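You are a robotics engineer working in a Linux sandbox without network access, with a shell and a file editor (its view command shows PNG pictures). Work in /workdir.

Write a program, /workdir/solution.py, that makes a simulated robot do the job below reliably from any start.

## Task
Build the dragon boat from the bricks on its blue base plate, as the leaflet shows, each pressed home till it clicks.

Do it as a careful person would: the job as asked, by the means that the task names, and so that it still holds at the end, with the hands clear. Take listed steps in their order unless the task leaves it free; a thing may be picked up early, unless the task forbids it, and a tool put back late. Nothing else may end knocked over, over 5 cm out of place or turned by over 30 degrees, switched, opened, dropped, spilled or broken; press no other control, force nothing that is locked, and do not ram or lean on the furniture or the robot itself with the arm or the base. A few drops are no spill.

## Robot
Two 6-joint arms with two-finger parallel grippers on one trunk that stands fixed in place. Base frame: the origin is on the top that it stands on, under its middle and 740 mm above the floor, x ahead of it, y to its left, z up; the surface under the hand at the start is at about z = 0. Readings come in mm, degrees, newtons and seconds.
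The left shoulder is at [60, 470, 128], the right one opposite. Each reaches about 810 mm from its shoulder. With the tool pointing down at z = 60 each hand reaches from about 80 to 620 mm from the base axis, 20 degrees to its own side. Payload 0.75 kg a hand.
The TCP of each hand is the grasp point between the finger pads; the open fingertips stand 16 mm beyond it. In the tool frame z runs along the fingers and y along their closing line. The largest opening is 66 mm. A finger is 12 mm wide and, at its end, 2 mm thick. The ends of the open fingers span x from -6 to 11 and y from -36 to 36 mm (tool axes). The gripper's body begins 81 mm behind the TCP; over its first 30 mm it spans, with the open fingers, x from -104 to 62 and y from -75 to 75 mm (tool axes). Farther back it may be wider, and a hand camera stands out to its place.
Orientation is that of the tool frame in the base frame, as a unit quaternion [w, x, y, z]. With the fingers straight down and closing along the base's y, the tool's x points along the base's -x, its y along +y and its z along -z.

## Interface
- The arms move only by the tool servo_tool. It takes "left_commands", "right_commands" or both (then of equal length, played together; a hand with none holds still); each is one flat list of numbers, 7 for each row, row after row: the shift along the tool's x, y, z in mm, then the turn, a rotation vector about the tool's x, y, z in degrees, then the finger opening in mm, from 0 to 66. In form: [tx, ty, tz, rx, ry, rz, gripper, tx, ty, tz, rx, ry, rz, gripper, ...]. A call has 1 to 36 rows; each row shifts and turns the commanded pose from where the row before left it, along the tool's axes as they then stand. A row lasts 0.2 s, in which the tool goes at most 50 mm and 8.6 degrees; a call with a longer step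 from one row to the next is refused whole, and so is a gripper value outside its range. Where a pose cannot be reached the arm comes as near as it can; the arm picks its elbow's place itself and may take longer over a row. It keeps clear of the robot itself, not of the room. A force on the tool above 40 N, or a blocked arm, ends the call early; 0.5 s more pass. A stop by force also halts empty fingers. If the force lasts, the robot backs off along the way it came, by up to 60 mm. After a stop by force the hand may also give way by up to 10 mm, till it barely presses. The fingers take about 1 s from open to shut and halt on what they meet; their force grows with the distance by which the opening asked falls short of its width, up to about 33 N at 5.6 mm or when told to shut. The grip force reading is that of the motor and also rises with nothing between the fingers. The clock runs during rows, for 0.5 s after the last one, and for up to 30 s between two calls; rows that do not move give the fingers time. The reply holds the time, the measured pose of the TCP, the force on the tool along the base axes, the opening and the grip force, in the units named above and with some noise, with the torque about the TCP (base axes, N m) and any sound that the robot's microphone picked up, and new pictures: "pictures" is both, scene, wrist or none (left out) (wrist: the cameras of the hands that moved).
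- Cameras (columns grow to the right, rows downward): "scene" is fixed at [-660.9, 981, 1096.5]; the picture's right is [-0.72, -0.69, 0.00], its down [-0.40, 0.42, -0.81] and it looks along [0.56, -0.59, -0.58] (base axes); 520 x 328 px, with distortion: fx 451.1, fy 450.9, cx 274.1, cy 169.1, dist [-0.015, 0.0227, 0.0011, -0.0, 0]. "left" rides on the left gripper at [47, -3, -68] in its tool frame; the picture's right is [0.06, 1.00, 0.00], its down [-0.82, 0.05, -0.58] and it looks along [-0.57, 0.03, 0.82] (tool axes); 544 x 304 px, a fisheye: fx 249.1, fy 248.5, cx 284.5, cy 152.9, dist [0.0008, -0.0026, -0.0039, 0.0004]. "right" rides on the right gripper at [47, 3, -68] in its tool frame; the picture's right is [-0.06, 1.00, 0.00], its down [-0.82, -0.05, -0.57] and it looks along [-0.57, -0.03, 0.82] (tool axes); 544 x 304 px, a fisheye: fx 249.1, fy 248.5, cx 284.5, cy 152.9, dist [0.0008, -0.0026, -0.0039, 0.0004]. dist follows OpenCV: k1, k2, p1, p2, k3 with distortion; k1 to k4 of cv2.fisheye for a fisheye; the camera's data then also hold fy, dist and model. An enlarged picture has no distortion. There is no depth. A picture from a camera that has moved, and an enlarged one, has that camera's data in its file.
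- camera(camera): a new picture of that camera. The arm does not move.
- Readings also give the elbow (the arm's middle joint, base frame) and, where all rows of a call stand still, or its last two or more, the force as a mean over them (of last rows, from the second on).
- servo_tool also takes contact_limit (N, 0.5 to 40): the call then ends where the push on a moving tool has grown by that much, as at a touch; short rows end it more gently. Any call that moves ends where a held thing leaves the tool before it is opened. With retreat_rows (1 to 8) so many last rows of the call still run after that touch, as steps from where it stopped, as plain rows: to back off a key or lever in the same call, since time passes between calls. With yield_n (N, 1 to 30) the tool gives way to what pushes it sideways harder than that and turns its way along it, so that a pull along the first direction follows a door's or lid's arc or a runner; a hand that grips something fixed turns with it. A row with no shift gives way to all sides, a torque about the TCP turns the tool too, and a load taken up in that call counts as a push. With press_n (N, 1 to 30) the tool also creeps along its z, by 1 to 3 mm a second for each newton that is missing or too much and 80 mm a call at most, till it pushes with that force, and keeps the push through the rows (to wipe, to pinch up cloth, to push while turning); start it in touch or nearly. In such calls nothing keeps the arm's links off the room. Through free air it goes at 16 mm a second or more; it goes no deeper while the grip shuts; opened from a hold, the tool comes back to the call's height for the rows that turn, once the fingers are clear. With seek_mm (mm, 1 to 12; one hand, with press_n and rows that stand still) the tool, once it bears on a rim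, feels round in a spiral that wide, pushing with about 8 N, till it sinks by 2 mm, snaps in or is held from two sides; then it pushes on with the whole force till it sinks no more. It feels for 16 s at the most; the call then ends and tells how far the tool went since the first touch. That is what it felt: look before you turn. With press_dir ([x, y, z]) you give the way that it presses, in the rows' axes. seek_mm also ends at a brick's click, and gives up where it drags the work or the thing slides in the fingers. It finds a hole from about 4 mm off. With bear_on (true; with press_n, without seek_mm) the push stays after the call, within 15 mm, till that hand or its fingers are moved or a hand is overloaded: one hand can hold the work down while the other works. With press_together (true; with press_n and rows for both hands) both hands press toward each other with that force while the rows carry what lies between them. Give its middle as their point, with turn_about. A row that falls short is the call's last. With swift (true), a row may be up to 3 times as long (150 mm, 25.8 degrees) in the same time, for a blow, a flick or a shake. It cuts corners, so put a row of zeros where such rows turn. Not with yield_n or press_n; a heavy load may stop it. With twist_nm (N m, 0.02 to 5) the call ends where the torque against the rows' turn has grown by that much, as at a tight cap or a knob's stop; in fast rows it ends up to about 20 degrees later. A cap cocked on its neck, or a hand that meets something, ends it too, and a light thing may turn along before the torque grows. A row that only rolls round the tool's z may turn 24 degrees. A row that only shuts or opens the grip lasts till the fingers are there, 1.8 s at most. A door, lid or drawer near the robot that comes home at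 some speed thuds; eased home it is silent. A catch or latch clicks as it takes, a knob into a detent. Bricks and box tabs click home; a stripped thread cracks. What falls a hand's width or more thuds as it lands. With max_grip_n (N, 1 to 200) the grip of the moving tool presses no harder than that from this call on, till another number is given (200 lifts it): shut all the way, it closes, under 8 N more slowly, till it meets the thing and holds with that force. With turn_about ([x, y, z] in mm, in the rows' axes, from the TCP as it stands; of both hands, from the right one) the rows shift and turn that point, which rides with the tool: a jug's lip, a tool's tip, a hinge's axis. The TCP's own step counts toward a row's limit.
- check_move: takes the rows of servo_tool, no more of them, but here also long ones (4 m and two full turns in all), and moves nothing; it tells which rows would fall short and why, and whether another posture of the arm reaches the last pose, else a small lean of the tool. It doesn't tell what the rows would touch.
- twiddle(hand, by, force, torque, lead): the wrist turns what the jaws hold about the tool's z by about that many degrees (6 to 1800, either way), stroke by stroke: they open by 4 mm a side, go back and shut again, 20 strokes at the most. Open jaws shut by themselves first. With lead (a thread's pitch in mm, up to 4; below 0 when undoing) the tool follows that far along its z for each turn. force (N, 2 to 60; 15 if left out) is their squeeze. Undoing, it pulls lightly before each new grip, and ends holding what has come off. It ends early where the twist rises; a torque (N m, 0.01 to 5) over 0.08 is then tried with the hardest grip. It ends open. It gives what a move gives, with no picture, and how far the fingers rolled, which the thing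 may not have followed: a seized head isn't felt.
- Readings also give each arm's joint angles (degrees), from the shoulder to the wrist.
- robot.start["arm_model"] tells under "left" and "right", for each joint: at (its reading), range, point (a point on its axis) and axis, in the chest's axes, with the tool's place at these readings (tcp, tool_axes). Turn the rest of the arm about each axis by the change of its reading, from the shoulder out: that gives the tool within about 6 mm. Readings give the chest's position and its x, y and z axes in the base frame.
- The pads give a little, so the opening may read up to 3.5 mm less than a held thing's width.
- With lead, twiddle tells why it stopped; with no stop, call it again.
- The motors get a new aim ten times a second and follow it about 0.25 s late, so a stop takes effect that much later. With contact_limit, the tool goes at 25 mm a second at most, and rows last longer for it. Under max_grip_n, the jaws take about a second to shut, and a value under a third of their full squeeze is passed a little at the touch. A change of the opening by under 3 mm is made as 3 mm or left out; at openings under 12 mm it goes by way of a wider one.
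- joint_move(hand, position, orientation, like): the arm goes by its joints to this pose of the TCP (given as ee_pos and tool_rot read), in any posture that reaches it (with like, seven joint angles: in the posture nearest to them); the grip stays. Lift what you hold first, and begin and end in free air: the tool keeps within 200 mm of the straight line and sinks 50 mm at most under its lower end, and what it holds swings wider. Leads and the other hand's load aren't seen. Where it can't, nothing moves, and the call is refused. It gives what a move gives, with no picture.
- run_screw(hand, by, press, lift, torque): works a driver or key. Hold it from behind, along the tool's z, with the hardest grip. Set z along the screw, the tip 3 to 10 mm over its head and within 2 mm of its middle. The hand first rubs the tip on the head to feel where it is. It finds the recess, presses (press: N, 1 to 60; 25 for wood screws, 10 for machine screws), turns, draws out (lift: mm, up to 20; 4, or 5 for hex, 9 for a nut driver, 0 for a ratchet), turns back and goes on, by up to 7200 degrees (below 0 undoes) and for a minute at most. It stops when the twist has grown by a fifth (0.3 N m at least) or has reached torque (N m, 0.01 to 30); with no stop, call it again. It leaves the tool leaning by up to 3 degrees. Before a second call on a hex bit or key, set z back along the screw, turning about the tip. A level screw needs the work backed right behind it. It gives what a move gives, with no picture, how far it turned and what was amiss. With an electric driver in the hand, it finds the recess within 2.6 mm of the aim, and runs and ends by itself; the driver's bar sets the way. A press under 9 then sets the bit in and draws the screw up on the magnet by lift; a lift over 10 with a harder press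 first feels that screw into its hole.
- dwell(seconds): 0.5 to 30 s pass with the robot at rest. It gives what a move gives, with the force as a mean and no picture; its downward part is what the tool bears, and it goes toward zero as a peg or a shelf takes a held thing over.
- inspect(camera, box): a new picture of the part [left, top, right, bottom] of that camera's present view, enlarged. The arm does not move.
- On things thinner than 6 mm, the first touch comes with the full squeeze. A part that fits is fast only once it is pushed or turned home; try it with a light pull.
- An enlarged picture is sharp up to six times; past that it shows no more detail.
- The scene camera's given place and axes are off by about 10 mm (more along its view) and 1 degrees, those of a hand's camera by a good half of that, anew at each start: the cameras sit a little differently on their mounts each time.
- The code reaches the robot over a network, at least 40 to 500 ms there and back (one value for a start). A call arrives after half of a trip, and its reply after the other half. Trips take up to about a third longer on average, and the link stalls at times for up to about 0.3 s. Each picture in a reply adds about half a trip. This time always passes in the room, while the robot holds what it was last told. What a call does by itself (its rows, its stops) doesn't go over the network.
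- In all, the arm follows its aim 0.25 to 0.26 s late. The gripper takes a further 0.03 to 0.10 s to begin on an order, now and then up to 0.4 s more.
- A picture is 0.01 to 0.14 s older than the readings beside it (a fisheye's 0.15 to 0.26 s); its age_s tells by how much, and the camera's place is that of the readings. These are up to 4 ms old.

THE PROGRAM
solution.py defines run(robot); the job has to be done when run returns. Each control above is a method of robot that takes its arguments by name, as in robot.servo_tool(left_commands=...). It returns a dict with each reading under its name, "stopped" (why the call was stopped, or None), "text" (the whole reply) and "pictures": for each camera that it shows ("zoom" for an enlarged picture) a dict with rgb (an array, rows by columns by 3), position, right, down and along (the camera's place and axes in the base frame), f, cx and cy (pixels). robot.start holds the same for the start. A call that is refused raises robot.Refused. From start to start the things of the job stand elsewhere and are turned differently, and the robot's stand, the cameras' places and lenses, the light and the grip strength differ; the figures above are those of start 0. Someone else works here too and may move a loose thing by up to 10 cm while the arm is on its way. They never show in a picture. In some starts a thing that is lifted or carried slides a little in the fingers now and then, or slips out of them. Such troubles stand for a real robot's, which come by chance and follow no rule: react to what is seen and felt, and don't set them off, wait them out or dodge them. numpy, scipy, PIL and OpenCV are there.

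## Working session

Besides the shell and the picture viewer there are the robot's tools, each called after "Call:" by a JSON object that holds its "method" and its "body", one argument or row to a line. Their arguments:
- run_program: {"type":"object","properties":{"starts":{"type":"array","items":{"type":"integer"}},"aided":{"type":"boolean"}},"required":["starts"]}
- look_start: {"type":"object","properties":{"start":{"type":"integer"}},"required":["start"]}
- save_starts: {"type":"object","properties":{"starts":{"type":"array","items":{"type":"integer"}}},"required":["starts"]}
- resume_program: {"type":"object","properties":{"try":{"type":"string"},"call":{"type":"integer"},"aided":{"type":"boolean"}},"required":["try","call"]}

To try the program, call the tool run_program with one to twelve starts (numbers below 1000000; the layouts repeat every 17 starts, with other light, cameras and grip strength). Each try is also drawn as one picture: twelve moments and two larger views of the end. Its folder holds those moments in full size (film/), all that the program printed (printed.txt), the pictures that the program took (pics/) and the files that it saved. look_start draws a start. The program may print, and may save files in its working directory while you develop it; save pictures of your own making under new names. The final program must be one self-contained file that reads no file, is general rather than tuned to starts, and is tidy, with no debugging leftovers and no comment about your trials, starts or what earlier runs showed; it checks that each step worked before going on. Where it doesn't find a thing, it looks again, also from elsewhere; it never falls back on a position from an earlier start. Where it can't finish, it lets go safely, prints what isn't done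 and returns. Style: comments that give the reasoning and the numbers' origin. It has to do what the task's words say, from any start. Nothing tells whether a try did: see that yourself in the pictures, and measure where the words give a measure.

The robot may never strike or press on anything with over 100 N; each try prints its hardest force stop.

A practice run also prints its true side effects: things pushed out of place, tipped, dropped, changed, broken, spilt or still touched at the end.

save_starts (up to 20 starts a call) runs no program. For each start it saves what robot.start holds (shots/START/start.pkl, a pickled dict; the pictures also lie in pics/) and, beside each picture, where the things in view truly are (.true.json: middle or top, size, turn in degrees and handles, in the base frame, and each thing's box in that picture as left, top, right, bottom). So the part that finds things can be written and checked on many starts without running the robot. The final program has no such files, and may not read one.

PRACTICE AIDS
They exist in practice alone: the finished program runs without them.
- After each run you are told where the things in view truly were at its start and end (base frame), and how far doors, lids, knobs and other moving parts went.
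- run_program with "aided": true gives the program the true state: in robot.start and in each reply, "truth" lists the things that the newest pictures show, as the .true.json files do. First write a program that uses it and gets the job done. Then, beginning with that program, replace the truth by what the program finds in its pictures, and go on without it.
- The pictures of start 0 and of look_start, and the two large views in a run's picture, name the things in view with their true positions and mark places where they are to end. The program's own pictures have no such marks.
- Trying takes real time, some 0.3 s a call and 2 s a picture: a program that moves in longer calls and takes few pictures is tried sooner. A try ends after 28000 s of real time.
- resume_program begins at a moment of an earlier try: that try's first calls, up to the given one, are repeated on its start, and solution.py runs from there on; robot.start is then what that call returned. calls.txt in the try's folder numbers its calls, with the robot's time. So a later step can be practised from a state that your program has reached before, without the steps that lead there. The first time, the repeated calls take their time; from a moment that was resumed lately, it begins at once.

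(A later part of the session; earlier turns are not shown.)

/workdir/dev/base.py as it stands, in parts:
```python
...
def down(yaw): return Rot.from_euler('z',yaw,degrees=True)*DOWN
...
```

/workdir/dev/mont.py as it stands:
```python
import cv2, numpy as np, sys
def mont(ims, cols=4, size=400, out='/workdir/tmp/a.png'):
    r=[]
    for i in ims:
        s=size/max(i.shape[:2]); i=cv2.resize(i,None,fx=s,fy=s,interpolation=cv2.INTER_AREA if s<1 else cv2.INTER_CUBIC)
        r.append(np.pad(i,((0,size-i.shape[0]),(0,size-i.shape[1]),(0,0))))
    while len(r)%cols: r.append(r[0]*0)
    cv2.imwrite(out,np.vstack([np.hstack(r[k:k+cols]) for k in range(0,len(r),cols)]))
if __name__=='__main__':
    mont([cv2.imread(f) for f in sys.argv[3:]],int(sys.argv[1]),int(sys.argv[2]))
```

View /workdir/tmp/a.png

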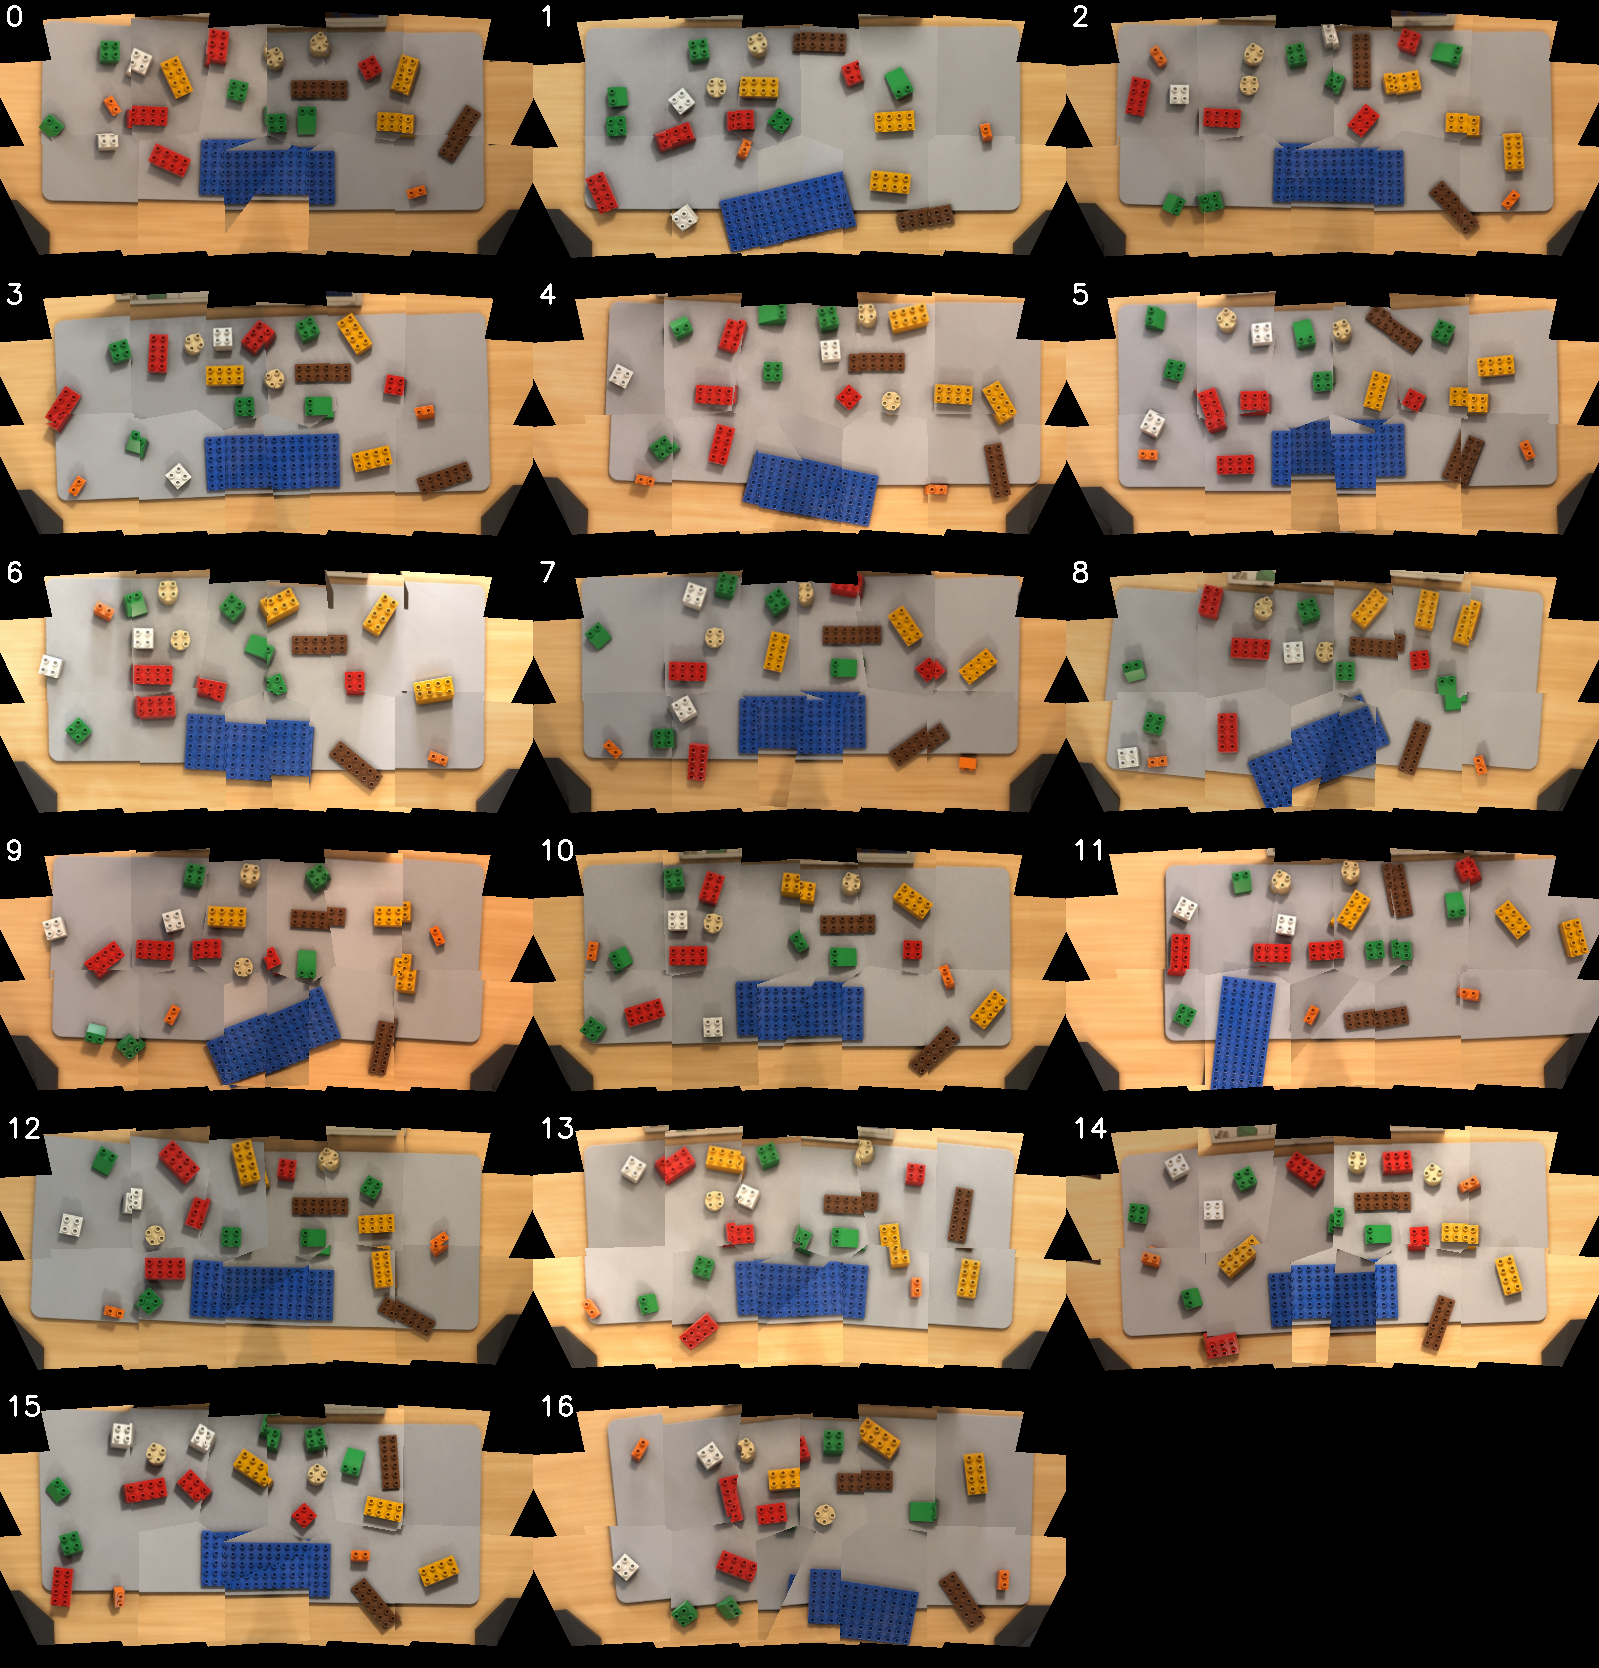

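```bash
cd /workdir
mkdir -p dev/src; cat > dev/src/10_geom.py <<'EOF'
import itertools

import cv2
import numpy as np
from scipy.optimize import least_squares
from scipy.spatial.transform import Rotation


# ---------------------------------------------------------------- rigid poses
# A pose is a 4x4 matrix; lengths are mm, and angles degrees unless said otherwise.

def pose(rotation=np.eye(3), position=(0, 0, 0)):
    T = np.eye(4)
    T[:3, :3], T[:3, 3] = rotation, position
    return T


def shift(x=0.0, y=0.0, z=0.0):
    return pose(position=(x, y, z))


def turn(x=0.0, y=0.0, z=0.0):
    return pose(Rotation.from_rotvec([x, y, z], degrees=True).as_matrix())


def nudge(v):
    """The pose of a six-vector: shift, then rotation vector."""
    return shift(*v[:3]) @ turn(*v[3:])


def six(T):
    """The six-vector of a pose."""
    return np.r_[T[:3, 3], Rotation.from_matrix(T[:3, :3]).as_rotvec(degrees=True)]


def inverse(T):
    return pose(T[:3, :3].T, -T[:3, :3].T @ T[:3, 3])


def apply(T, points):
    return np.asarray(points, float) @ T[:3, :3].T + T[:3, 3]


def unit(v):
    return v / (np.linalg.norm(v, axis=-1, keepdims=True) + 1e-12)


def norm(v):
    return np.linalg.norm(v, axis=-1)


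def wrap(angle):
    return (angle + 180) % 360 - 180


def heading(T):
    return np.degrees(np.arctan2(T[1, 0], T[0, 0]))


def lean(T):
    """Angle between a pose's z and the vertical."""
    return np.degrees(np.arccos(np.clip(T[2, 2], -1, 1)))


def flat(x, y, z, yaw):
    return shift(x, y, z) @ turn(z=yaw)


EOF
cat > dev/src/20_shapes.py <<'EOF'
# ---------------------------------------------------------------- bricks
# Sizes as measured in enlarged hand-camera pictures.
PITCH, BRICK_H, PLATE_H = 16.0, 19.2, 6.4
STUD_H, STUD_R, HOLE_R = 4.2, 4.7, 3.0
SEAM = 0.1          # each wall stands this much inside the stud grid
SLOPE_LIP = 6.0     # height of a sloped brick's low end


class Shape:
    """Convex solids and studs, with points along all the edges that a picture may show.

    Each edge point has a direction and the normals of its two faces. Points on a stud's
    rim also have `bright`, the way to the rim's lit top, which is lighter than the hole
    and than the stud's wall; on other edges it is zero.
    """
    FIELDS = ('points', 'along', 'face_a', 'face_b', 'bright')

    def __init__(self):
        self.solids, self.studs, self.corners = [], np.zeros((0, 3)), np.zeros((0, 3))
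        for field in self.FIELDS:
            setattr(self, field, np.zeros((0, 3)))

    def add_points(self, *columns):
        for field, column in zip(self.FIELDS, columns):
            setattr(self, field, np.vstack([getattr(self, field), np.broadcast_to(column, columns[0].shape)]))

    def add_edge(self, a, b, face_a, face_b):
        count = max(1, int(norm(b - a) / 2.5))
        share = (np.arange(count)[:, None] + 0.5) / count
        self.add_points(a + share * (b - a), unit(b - a), face_a, face_b, np.zeros(3))

    def add_prism(self, outline, sweep):
        """The solid that a convex outline sweeps out."""
        outline, sweep = np.array(outline, float), np.array(sweep, float)
        axis, ahead = unit(sweep), np.roll(outline, -1, axis=0)
        walls = unit(np.cross(ahead - outline, axis))
        walls *= np.sign((outline[0] - outline.mean(0)) @ walls[0])
        for a, b, wall, before in zip(outline, ahead, walls, np.roll(walls, 1, axis=0)):
            self.add_edge(a, b, wall, -axis)
            self.add_edge(a + sweep, b + sweep, wall, axis)
            self.add_edge(a, a + sweep, wall, before)
        normals = np.vstack([walls, -axis, axis])
        anchors = np.vstack([outline, outline[0], outline[0] + sweep])
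        self.solids.append((normals, (normals * anchors).sum(1)))
        self.corners = np.vstack([self.corners, outline, outline + sweep])

    def add_stud(self, top):
        angle = np.linspace(0, 2 * np.pi, 14, endpoint=False)
        out = np.c_[np.cos(angle), np.sin(angle), 0 * angle]
        up = np.array([0.0, 0, 1])
        self.add_points(top + HOLE_R * out, np.cross(up, out), up, up, out)
        self.add_points(top + STUD_R * out, np.cross(up, out), up, up, -out)
        self.studs = np.vstack([self.studs, top])

    def add(self, other, T):
        R = T[:3, :3]
        self.add_points(apply(T, other.points), *(getattr(other, f) @ R.T for f in self.FIELDS[1:]))
        self.solids += [(n @ R.T, d + n @ R.T @ T[:3, 3]) for n, d in other.solids]
        self.studs = np.vstack([self.studs, apply(T, other.studs)])
        self.corners = np.vstack([self.corners, apply(T, other.corners)])
        return self

    def hides(self, points, eye):
        """Which of the points (in this shape's frame) it hides from the eye."""
        hidden = np.zeros(len(points), bool)
        rays = eye - points
        for normals, offsets in self.solids:
            # Shrunk by 0.15 mm, so that a solid does not hide its own edges.
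            room, rate = offsets - 0.15 - points @ normals.T, rays @ normals.T
            cross = room / np.where(np.abs(rate) < 1e-9, 1e-9, rate)
            enter = np.where(rate < 0, cross, 0).max(1)
            leave = np.where(rate >= 0, cross, 1).min(1)
            hidden |= np.maximum(enter, 0) < np.minimum(leave, 1)
        if len(self.studs):
            rays = unit(rays)
            to_stud = self.studs - [0, 0, STUD_H / 2] - points[:, None]
            depth = np.einsum('psk,pk->ps', to_stud, rays)
            near = (to_stud ** 2).sum(2) - depth ** 2 < (STUD_R + 0.6) ** 2
            hidden |= (near & (depth > 0) & (to_stud[..., 2] > -STUD_H / 2 + 0.5)).any(1)
        return hidden


class Kind(Shape):
    """One sort of part. Its origin is the middle of its underside; x runs along its columns.

    A sloped brick has its studs in the first column and falls off toward +x.
    """

    def __init__(self, name, colour, columns, rows=2, height=BRICK_H, form='box'):
        super().__init__()
        self.name, self.colour, self.form, self.height = name, colour, form, height
        self.half = np.array([columns, rows]) * PITCH / 2 - SEAM
        x, y = self.half
        if form == 'round':
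            angle = np.linspace(0, 2 * np.pi, 24, endpoint=False)
            self.add_prism(np.c_[x * np.cos(angle), x * np.sin(angle), 0 * angle], (0, 0, height))
        else:
            top = [(x, SLOPE_LIP), (PITCH - x, height)] if form == 'slope' else [(x, height)]
            self.add_prism([(a, -y, z) for a, z in [(-x, 0), (x, 0), *top, (-x, height)]], (0, 2 * y, 0))
        for i, j in itertools.product(range(1 if form == 'slope' else columns), range(rows)):
            self.add_stud(np.array([(i - (columns - 1) / 2) * PITCH, (j - (rows - 1) / 2) * PITCH, height + STUD_H]))
        # The turns about z that leave it looking the same.
        self.turns = (0,) if form == 'slope' else (0, 90, 180, 270) if columns == rows else (0, 180)


BASE = Kind('blue base plate', 'blue', 14, 6, PLATE_H)
RED4, RED3, RED2 = (Kind(f'red 2x{n} brick', 'red', n) for n in (4, 3, 2))
YELLOW = Kind('yellow 2x4 brick', 'yellow', 4)
BROWN = Kind('brown 2x6 plate', 'brown', 6, height=PLATE_H)
GREEN = Kind('green 2x2 brick', 'green', 2)
WHITE = Kind('white 2x2 brick', 'white', 2)
ROUND = Kind('beige round brick', 'beige', 2, form='round')
SLOPE2, SLOPE3 = (Kind(f'green 2x{n} slope', 'green', n, form='slope') for n in (2, 3))
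ORANGE = Kind('orange 1x2 brick', 'orange', 1)
KINDS = (RED4, RED3, RED2, YELLOW, BROWN, GREEN, WHITE, ROUND, SLOPE2, SLOPE3, ORANGE)


EOF
cat > dev/src/30_vision.py <<'EOF'
# ---------------------------------------------------------------- pictures

class Picture:
    """An enlarged (pinhole) picture. `eye` is the camera's pose in the base frame."""

    def __init__(self, shot):
        self.rgb, self.f = shot['rgb'], shot['f']
        self.centre = np.array([shot['cx'], shot['cy']])
        u, _, vt = np.linalg.svd(np.stack([shot['right'], shot['down'], shot['along']], 1))
        self.eye_read = pose(u @ vt, shot['position'])
        self.eye = self.eye_read
        # Logarithms make an edge as strong in the hand's shadow as in full light; the added
        # floor keeps the grain of dark channels down. Channel 3 is the brightness.
        rgb = cv2.GaussianBlur(self.rgb.astype(np.float32), (0, 0), 0.6)
        self.logs = np.log(np.dstack([rgb + 40, rgb.sum(2) + 60]))
        self.free = np.zeros(self.rgb.shape[:2], np.uint8)
        self.free[3:-3, 3:-3] = 1

    def project(self, points):
        """Pixels of points given in the camera's frame."""
        return points[..., :2] / np.maximum(points[..., 2:], 1e-3) * self.f + self.centre

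    def cover(self, points):
        """Marks what a convex thing (points in the camera's frame) covers as not free."""
        hull = cv2.convexHull(np.clip(self.project(points), -9000, 9000).astype(np.int32))
        cv2.fillConvexPoly(self.free, hull, 0)
        cv2.polylines(self.free, [hull], True, 0, 7)

    def shows(self, points):
        return (self.sample(self.free, self.project(points), cv2.INTER_NEAREST) > 0) & (points[..., 2] > 10)

    @staticmethod
    def sample(image, pixels, how=cv2.INTER_LINEAR):
        shape, pixels = pixels.shape[:-1], pixels.reshape(-1, 2).astype(np.float32)
        count, width = len(pixels), 1024     # cv2.remap limits each side of its maps
        pixels = np.vstack([pixels, np.zeros((width - count % width, 2), np.float32)]).reshape(-1, width, 2)
        values = cv2.remap(image, pixels, None, how).reshape(-1, *image.shape[2:])
        return values[:count].reshape(*shape, *image.shape[2:])


def visible_edges(picture, shape, T, others=()):
    """Indices of the edge points that show when the shape is at T in the camera's frame."""
    eye = inverse(T)[:3, 3]
    index = np.flatnonzero(picture.shows(apply(T, shape.points)))
    rays = unit(eye - shape.points[index])
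    a, b = shape.face_a[index], shape.face_b[index]
    facing_a, facing_b = (a * rays).sum(1), (b * rays).sum(1)
    rim = shape.bright[index].any(1)
    blunt = ((a * b).sum(1) > 0.95) & (np.minimum(facing_a, facing_b) > 0)
    index = index[np.where(rim, facing_a > 0.3, (np.maximum(facing_a, facing_b) > 0.1) & ~blunt)]
    index = index[~shape.hides(shape.points[index], eye)]
    for other, other_T in others:
        to_other = inverse(other_T)
        index = index[~other.hides(apply(to_other @ T, shape.points[index]), to_other[:3, 3])]
    return index


def find_edges(picture, shape, T, index, reach):
    """Looks across each edge point, `reach` mm either way, for the edge in the picture.

    Returns the points in the camera's frame, the edges' normals in the picture, how far
    along them the edge was found (pixels) and how strong it is (0 to 1).
    """
    points = apply(T, shape.points[index])
    pixels = picture.project(points)

    def pixel_step(directions):
        return picture.project(points + 0.1 * directions[index] @ T[:3, :3].T) - pixels

    along = unit(pixel_step(shape.along))
    across = along[:, ::-1] * [1, -1]
    side = np.sign((pixel_step(shape.bright) * across).sum(1)) * shape.bright[index].any(1)
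    span = max(1.5, reach * picture.f / np.median(points[:, 2]))
    steps = np.arange(-int(2 * span) - 3, int(2 * span) + 4) / 2
    line = pixels[:, None] + steps[:, None] * across[:, None]
    profile = sum(picture.sample(picture.logs, line + k * along[:, None]) for k in (-1, 0, 1)) / 3
    slope = (profile[:, 4:] - profile[:, :-4]) / 2
    steps = steps[2:-2]
    strength = np.where(side[:, None] != 0, slope[..., 3] * side[:, None], norm(slope[..., :3]) / 1.7)
    left, middle, right = strength[:, :-2], strength[:, 1:-1], strength[:, 2:]
    # Of several edges in reach, a strong and near one wins.
    merit = np.where((middle >= left) & (middle > right) & (middle > 0), middle, 0)
    merit = merit / (merit + 0.03) * np.exp(-0.7 * (steps[1:-1] / span) ** 2)
    rows, best = np.arange(len(index)), merit.argmax(1)
    l, m, r = left[rows, best], middle[rows, best], right[rows, best]
    offset = steps[1:-1][best] + np.clip(0.25 * (r - l) / (2 * m - l - r + 1e-9), -0.25, 0.25)
    return points, across, offset, np.where(merit[rows, best] > 0, m ** 2 / (m ** 2 + 0.012 ** 2), 0)


def fit(picture, shape, T, spread, reaches=(2.5, 1.5, 1.0, 0.7, 0.5), others=(), prior=None):
    """Moves the shape from T (camera's frame) until its edges lie on those of the picture.

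    `spread` says how far it may be from `prior` (T if none), in mm and degrees along its
    own axes. Returns the pose and the share of its visible edge points that found an edge.
    """
    prior = T if prior is None else prior
    stiffness = np.diag(1 / np.asarray(spread, float) ** 2)
    index = visible_edges(picture, shape, T, others)
    for number, reach in enumerate(reaches):
        if number == 2:
            index = visible_edges(picture, shape, T, others)
        if len(index) < 12:
            return T, 0.0
        points, across, offset, strength = find_edges(picture, shape, T, index, reach)
        # Rows: how far (mm, across the line of sight) each edge moves with the six-vector.
        pull = np.c_[across, -(across * points[:, :2]).sum(1) / points[:, 2]] @ T[:3, :3]
        rows = np.c_[pull, np.radians(np.cross(shape.points[index], pull))]
        gap = offset * points[:, 2] / picture.f
        step, off_prior = np.zeros(6), six(inverse(prior) @ T)
        for width in (reach, reach / 2, reach / 3, reach / 3):
            # Neighbouring points err together, so each counts as good to 0.3 mm only.
            weight = strength / (1 + ((gap - rows @ step) / width) ** 2) ** 2 / 0.3 ** 2
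            step = np.linalg.solve(rows.T @ (rows * weight[:, None]) + stiffness,
                                   rows.T @ (weight * gap) - stiffness @ off_prior)
        T = T @ nudge(step)
    near = np.abs(gap - rows @ step) < np.maximum(0.3, 0.7 * points[:, 2] / picture.f)
    return T, float(np.mean(strength * near))


EOF
cat > dev/lib.py <<'EOF'
import glob,pickle,sys,time,json
exec(''.join(open(f).read() for f in sorted(glob.glob('/workdir/dev/src/[1-8]*.py'))))
sys.path.insert(0,'/workdir/dev')
from mont import mont
np.set_printoptions(precision=2,suppress=True,linewidth=200)
def draw(pic,items,scale=1,crop=None,gamma=0.8):
    im=np.clip((pic.rgb[...,::-1]/255.)**gamma*255,0,255).astype(np.uint8)
    im=cv2.resize(im,None,fx=scale,fy=scale,interpolation=cv2.INTER_CUBIC); allp=[]
    for it in items:
        sh,T=it[:2]; idx=visible_edges(pic,sh,T,it[2] if len(it)>2 else ()); uv=(pic.project(apply(T,sh.points[idx]))+0.5)*scale-0.5; allp.append(uv)
        for u in uv: cv2.circle(im,tuple((u*16).astype(int)),10,(255,0,255) if getattr(sh,'colour','')not in('red','blue') else (0,255,255),-1,cv2.LINE_AA,4)
    if crop:
        uv=np.vstack(allp); a=np.maximum(uv.min(0)-crop,0).astype(int); b=(uv.max(0)+crop).astype(int); im=im[a[1]:b[1],a[0]:b[0]]
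    return im
EOF
cat > tmp/t.py <<'EOF'
exec(open('/workdir/dev/lib.py').read())
import v0
ims=[];out=[]
for run in ['runs/005_start7','runs/005_start2']:
  for e in pickle.load(open(run+'/fit.pkl','rb'))[:31:3]:
    pic=Picture(e['pic']); T0=e['Tcm']@nudge([1,-1,1,.3,.3,.5]); t=time.time()
    T,q=fit(pic,BASE,T0,[10]*3+[5]*3); dt=time.time()-t
    idx=visible_edges(pic,BASE,T); pts,ac,off,st=find_edges(pic,BASE,T,idx,0.8)
    pull=np.c_[ac,-(ac*pts[:,:2]).sum(1)/pts[:,2]]@T[:3,:3]; gap=off*pts[:,2]/pic.f
    br=BASE.bright[idx]; P=BASE.points[idx]; rim=br.any(1)
    d=P[:,None]-BASE.studs; k=norm(d).argmin(1); rad=norm(d).min(1); o=unit(d[np.arange(len(P)),k])
    rr=gap/((pull*o).sum(1)+1e-9); g=st>0.6
    top=~rim&(abs(P[:,2]-PLATE_H)<.01)&(abs(abs(P[:,1])-47.9)<.01)
    ey=gap/(pull[:,1]*np.sign(P[:,1])+1e-9)
    print('q %.2f dt %.2f'%(q,dt),six(inverse(e['Tcm'])@T),'inner %.2f outer %.2f'%(np.median(rr[rim&g&(rad<4)]),np.median(rr[rim&g&(rad>4)])),'edge y %.2f'%np.median(ey[top&g]), 'h',inverse(T)[2,3].round())
    ims.append(draw(pic,[(BASE,T)],2))
mont([ims[0],ims[2]],2,800)
EOF
python3 tmp/t.py
```

```text
q 0.72 dt 0.04 [-0.13  0.01 -0.49 -0.07 -0.02  0.03] inner -0.31 outer -0.02 edge y -0.23 h 188.0
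q 0.81 dt 0.03 [-0.11  0.07 -0.3  -0.08 -0.03  0.07] inner -0.21 outer -0.05 edge y -0.19 h 123.0
q 0.68 dt 0.03 [-0.   -0.02 -0.34  0.25 -0.08  0.04] inner -0.18 outer -0.06 edge y -0.12 h 117.0
q 0.88 dt 0.03 [-0.06  0.14 -0.18  0.49  0.24 -0.02] inner -0.19 outer -0.07 edge y -0.09 h 175.0
q 0.77 dt 0.03 [-0.05  0.01 -0.2  -0.13  0.    0.07] inner -0.22 outer -0.04 edge y -0.26 h 124.0
q 0.81 dt 0.03 [-0.05  0.   -0.16 -0.08 -0.02  0.06] inner -0.22 outer -0.05 edge y -0.25 h 116.0
q 0.79 dt 0.03 [-0.05  0.01 -0.23 -0.1   0.02  0.06] inner -0.23 outer -0.05 edge y -0.23 h 126.0
q 0.68 dt 0.03 [-0.   -0.01 -0.5  -0.15 -0.09 -0.05] inner -0.30 outer -0.03 edge y -0.29 h 134.0
q 0.71 dt 0.03 [ 0.02  0.06 -0.47 -0.25  0.13 -0.03] inner -0.30 outer -0.03 edge y -0.30 h 187.0
q 0.61 dt 0.03 [-0.11 -0.   -0.65  0.14  0.13 -0.02] inner -0.25 outer -0.06 edge y -0.14 h 124.0
q 0.64 dt 0.03 [ 0.09  0.03 -0.65 -0.25  0.   -0.05] inner -0.34 outer -0.01 edge y -0.28 h 190.0
q 0.89 dt 0.03 [-0.1   0.03 -0.28 -0.13  0.01  0.07] inner -0.21 outer -0.07 edge y -0.25 h 181.0
q 0.92 dt 0.03 [-0.15  0.14 -0.29 -0.17 -0.03  0.09] inner -0.16 outer -0.08 edge y -0.21 h 129.0
q 0.75 dt 0.03 [-0.05  0.05 -0.35  0.06 -0.03  0.05] inner -0.13 outer -0.07 edge y -0.19 h 120.0
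q 0.97 dt 0.02 [-0.07  0.16 -0.22  0.27  0.14 -0.01] inner -0.13 outer -0.09 edge y -0.15 h 179.0
q 0.88 dt 0.03 [-0.12  0.08 -0.2  -0.16  0.01  0.07] inner -0.18 outer -0.07 edge y -0.25 h 128.0
q 0.88 dt 0.03 [-0.11  0.06 -0.16 -0.17 -0.01  0.09] inner -0.16 outer -0.07 edge y -0.24 h 122.0
q 0.87 dt 0.03 [-0.13  0.07 -0.22 -0.16  0.01  0.08] inner -0.18 outer -0.07 edge y -0.24 h 130.0
q 0.76 dt 0.03 [ 0.05  0.08 -0.3   0.01 -0.02  0.01] inner -0.25 outer -0.02 edge y -0.21 h 122.0
q 0.68 dt 0.02 [-0.01  0.1  -0.22 -0.08 -0.   -0.06] inner -0.26 outer -0.03 edge y -0.32 h 176.0
q 0.66 dt 0.03 [-0.1   0.1  -0.18  0.25  0.01 -0.03] inner -0.23 outer -0.04 edge y -0.21 h 109.0
q 0.67 dt 0.03 [-0.06  0.06 -0.19 -0.    0.07 -0.04] inner -0.29 outer -0.03 edge y -0.35 h 177.0
```

```bash
cd /workdir; python3 - <<'EOF'
import re
p='dev/src/30_vision.py'; s=open(p).read()
s=s.replace("""        # Logarithms make an edge as strong in the hand's shadow as in full light; the added
        # floor keeps the grain of dark channels down. Channel 3 is the brightness.
        rgb = cv2.GaussianBlur(self.rgb.astype(np.float32), (0, 0), 0.6)
        self.logs = np.log(np.dstack([rgb + 40, rgb.sum(2) + 60]))
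""","""        # Channel 3 is the brightness. Edges are weighed against these levels, so that they are as
        # strong in the hand's shadow as in full light; the added floor keeps dark grain down.
        rgb = cv2.GaussianBlur(self.rgb.astype(np.float32), (0, 0), 0.6)
        self.levels = np.dstack([rgb + 40, rgb.sum(2) + 60])
""")
s=s.replace("picture.logs","picture.levels").replace("slope = (profile[:, 4:] - profile[:, :-4]) / 2","slope = (profile[:, 4:] - profile[:, :-4]) / 2 / profile.mean(1, keepdims=True)")
open(p,'w').write(s)
p='dev/src/20_shapes.py'; s=open(p).read()
s=s.replace("4.2, 4.7, 3.0","4.2, 4.7, 2.9"); open(p,'w').write(s)
EOF
cat > dev/dims.py <<'EOF'
def dims(pic,sh,T,others=()):
    """linearised fit of pose + hole r, stud r, stud h, half x, half y, bottom z"""
    idx=visible_edges(pic,sh,T,others); pts,ac,off,st=find_edges(pic,sh,T,idx,0.9)
    pull=np.c_[ac,-(ac*pts[:,:2]).sum(1)/pts[:,2]]@T[:3,:3]; gap=off*pts[:,2]/pic.f
    P=sh.points[idx]; rim=sh.bright[idx].any(1)
    d=P[:,None]-sh.studs; k=norm(d).argmin(1); rad=norm(d).min(1); o=unit(d[np.arange(len(P)),k]); ro=(pull*o).sum(1)
    if sh.form=='round': wall=(pull[:,:2]*unit(P[:,:2])).sum(1)
    else: wall=pull[:,0]*np.sign(P[:,0])*(abs(abs(P[:,0])-sh.half[0])<.01)+pull[:,1]*np.sign(P[:,1])*(abs(abs(P[:,1])-sh.half[1])<.01)
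    lip=(sh.form=='slope')*np.clip((P[:,0]-(PITCH-sh.half[0]))/(2*sh.half[0]-PITCH),0,1)*(P[:,2]>SLOPE_LIP-.01)
    ex=np.c_[ro*rim*(rad<4),ro*rim*(rad>4),pull[:,2]*rim,wall*~rim,-pull[:,2]*(P[:,2]<0.01),pull[:,2]*lip]
    rows=np.c_[pull,np.radians(np.cross(P,pull))]
    return rows,ex,gap,st
def solve_dims(L):
    x=np.zeros(6)
    for it in range(8):
        A=np.eye(6)*1e-3;b=np.zeros(6)
        for rows,ex,gap,st in L:
            s=np.zeros(6)
            for j in range(3):
                w=st/(1+((gap-ex@x-rows@s)/0.25)**2)**2; H=np.linalg.inv(rows.T@(rows*w[:,None])+1e-6*np.eye(6)); s=H@rows.T@(w*(gap-ex@x))
            E=ex-rows@H@rows.T@(ex*w[:,None]); A+=E.T@(E*w[:,None]); b+=E.T@(w*gap)
        x=np.linalg.solve(A,b)
    return x
EOF
cat > tmp/t.py <<'EOF'
exec(open('/workdir/dev/lib.py').read()); exec(open('/workdir/dev/dims.py').read())
for run in ['runs/005_start7','runs/005_start2','runs/005_start0']:
  L=[];Q=[]
  for e in pickle.load(open(run+'/fit.pkl','rb'))[::2]:
    pic=Picture(e['pic']); T,q=fit(pic,BASE,e['Tcm'],[10]*3+[5]*3); L.append(dims(pic,BASE,T)); Q.append(q)
  print('hole,stud,studh,wall,height,lip',solve_dims(L),np.mean(Q))
EOF
python3 tmp/t.py
```

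```text
hole,stud,studh,wall,height,lip [-0.08 -0.07  0.06 -0.23  0.    0.  ] 0.8808413577620723
hole,stud,studh,wall,height,lip [-0.04 -0.08  0.16 -0.16  0.    0.  ] 0.8934693140684647
hole,stud,studh,wall,height,lip [-0.03 -0.08  0.06 -0.2   0.    0.  ] 0.8866729805690143
```

```bash
cd /workdir; ls; ls dev dev/src runs
```

```text
dev
pics
runs
shots
solution.py
start0
tmp
dev:
base.py
dims.py
kin.py
lib.py
mont.py
src
v0.py

dev/src:
10_geom.py
20_shapes.py
30_vision.py

runs:
002_start2
003_start2
004_start7
005_start0
005_start2
005_start7
006_start7
007_start1
007_start11
007_start4
007_start7
007_start8
007_start9
008_start0
008_start10
008_start12
008_start13
008_start14
008_start15
008_start16
008_start2
008_start3
008_start5
008_start6
```

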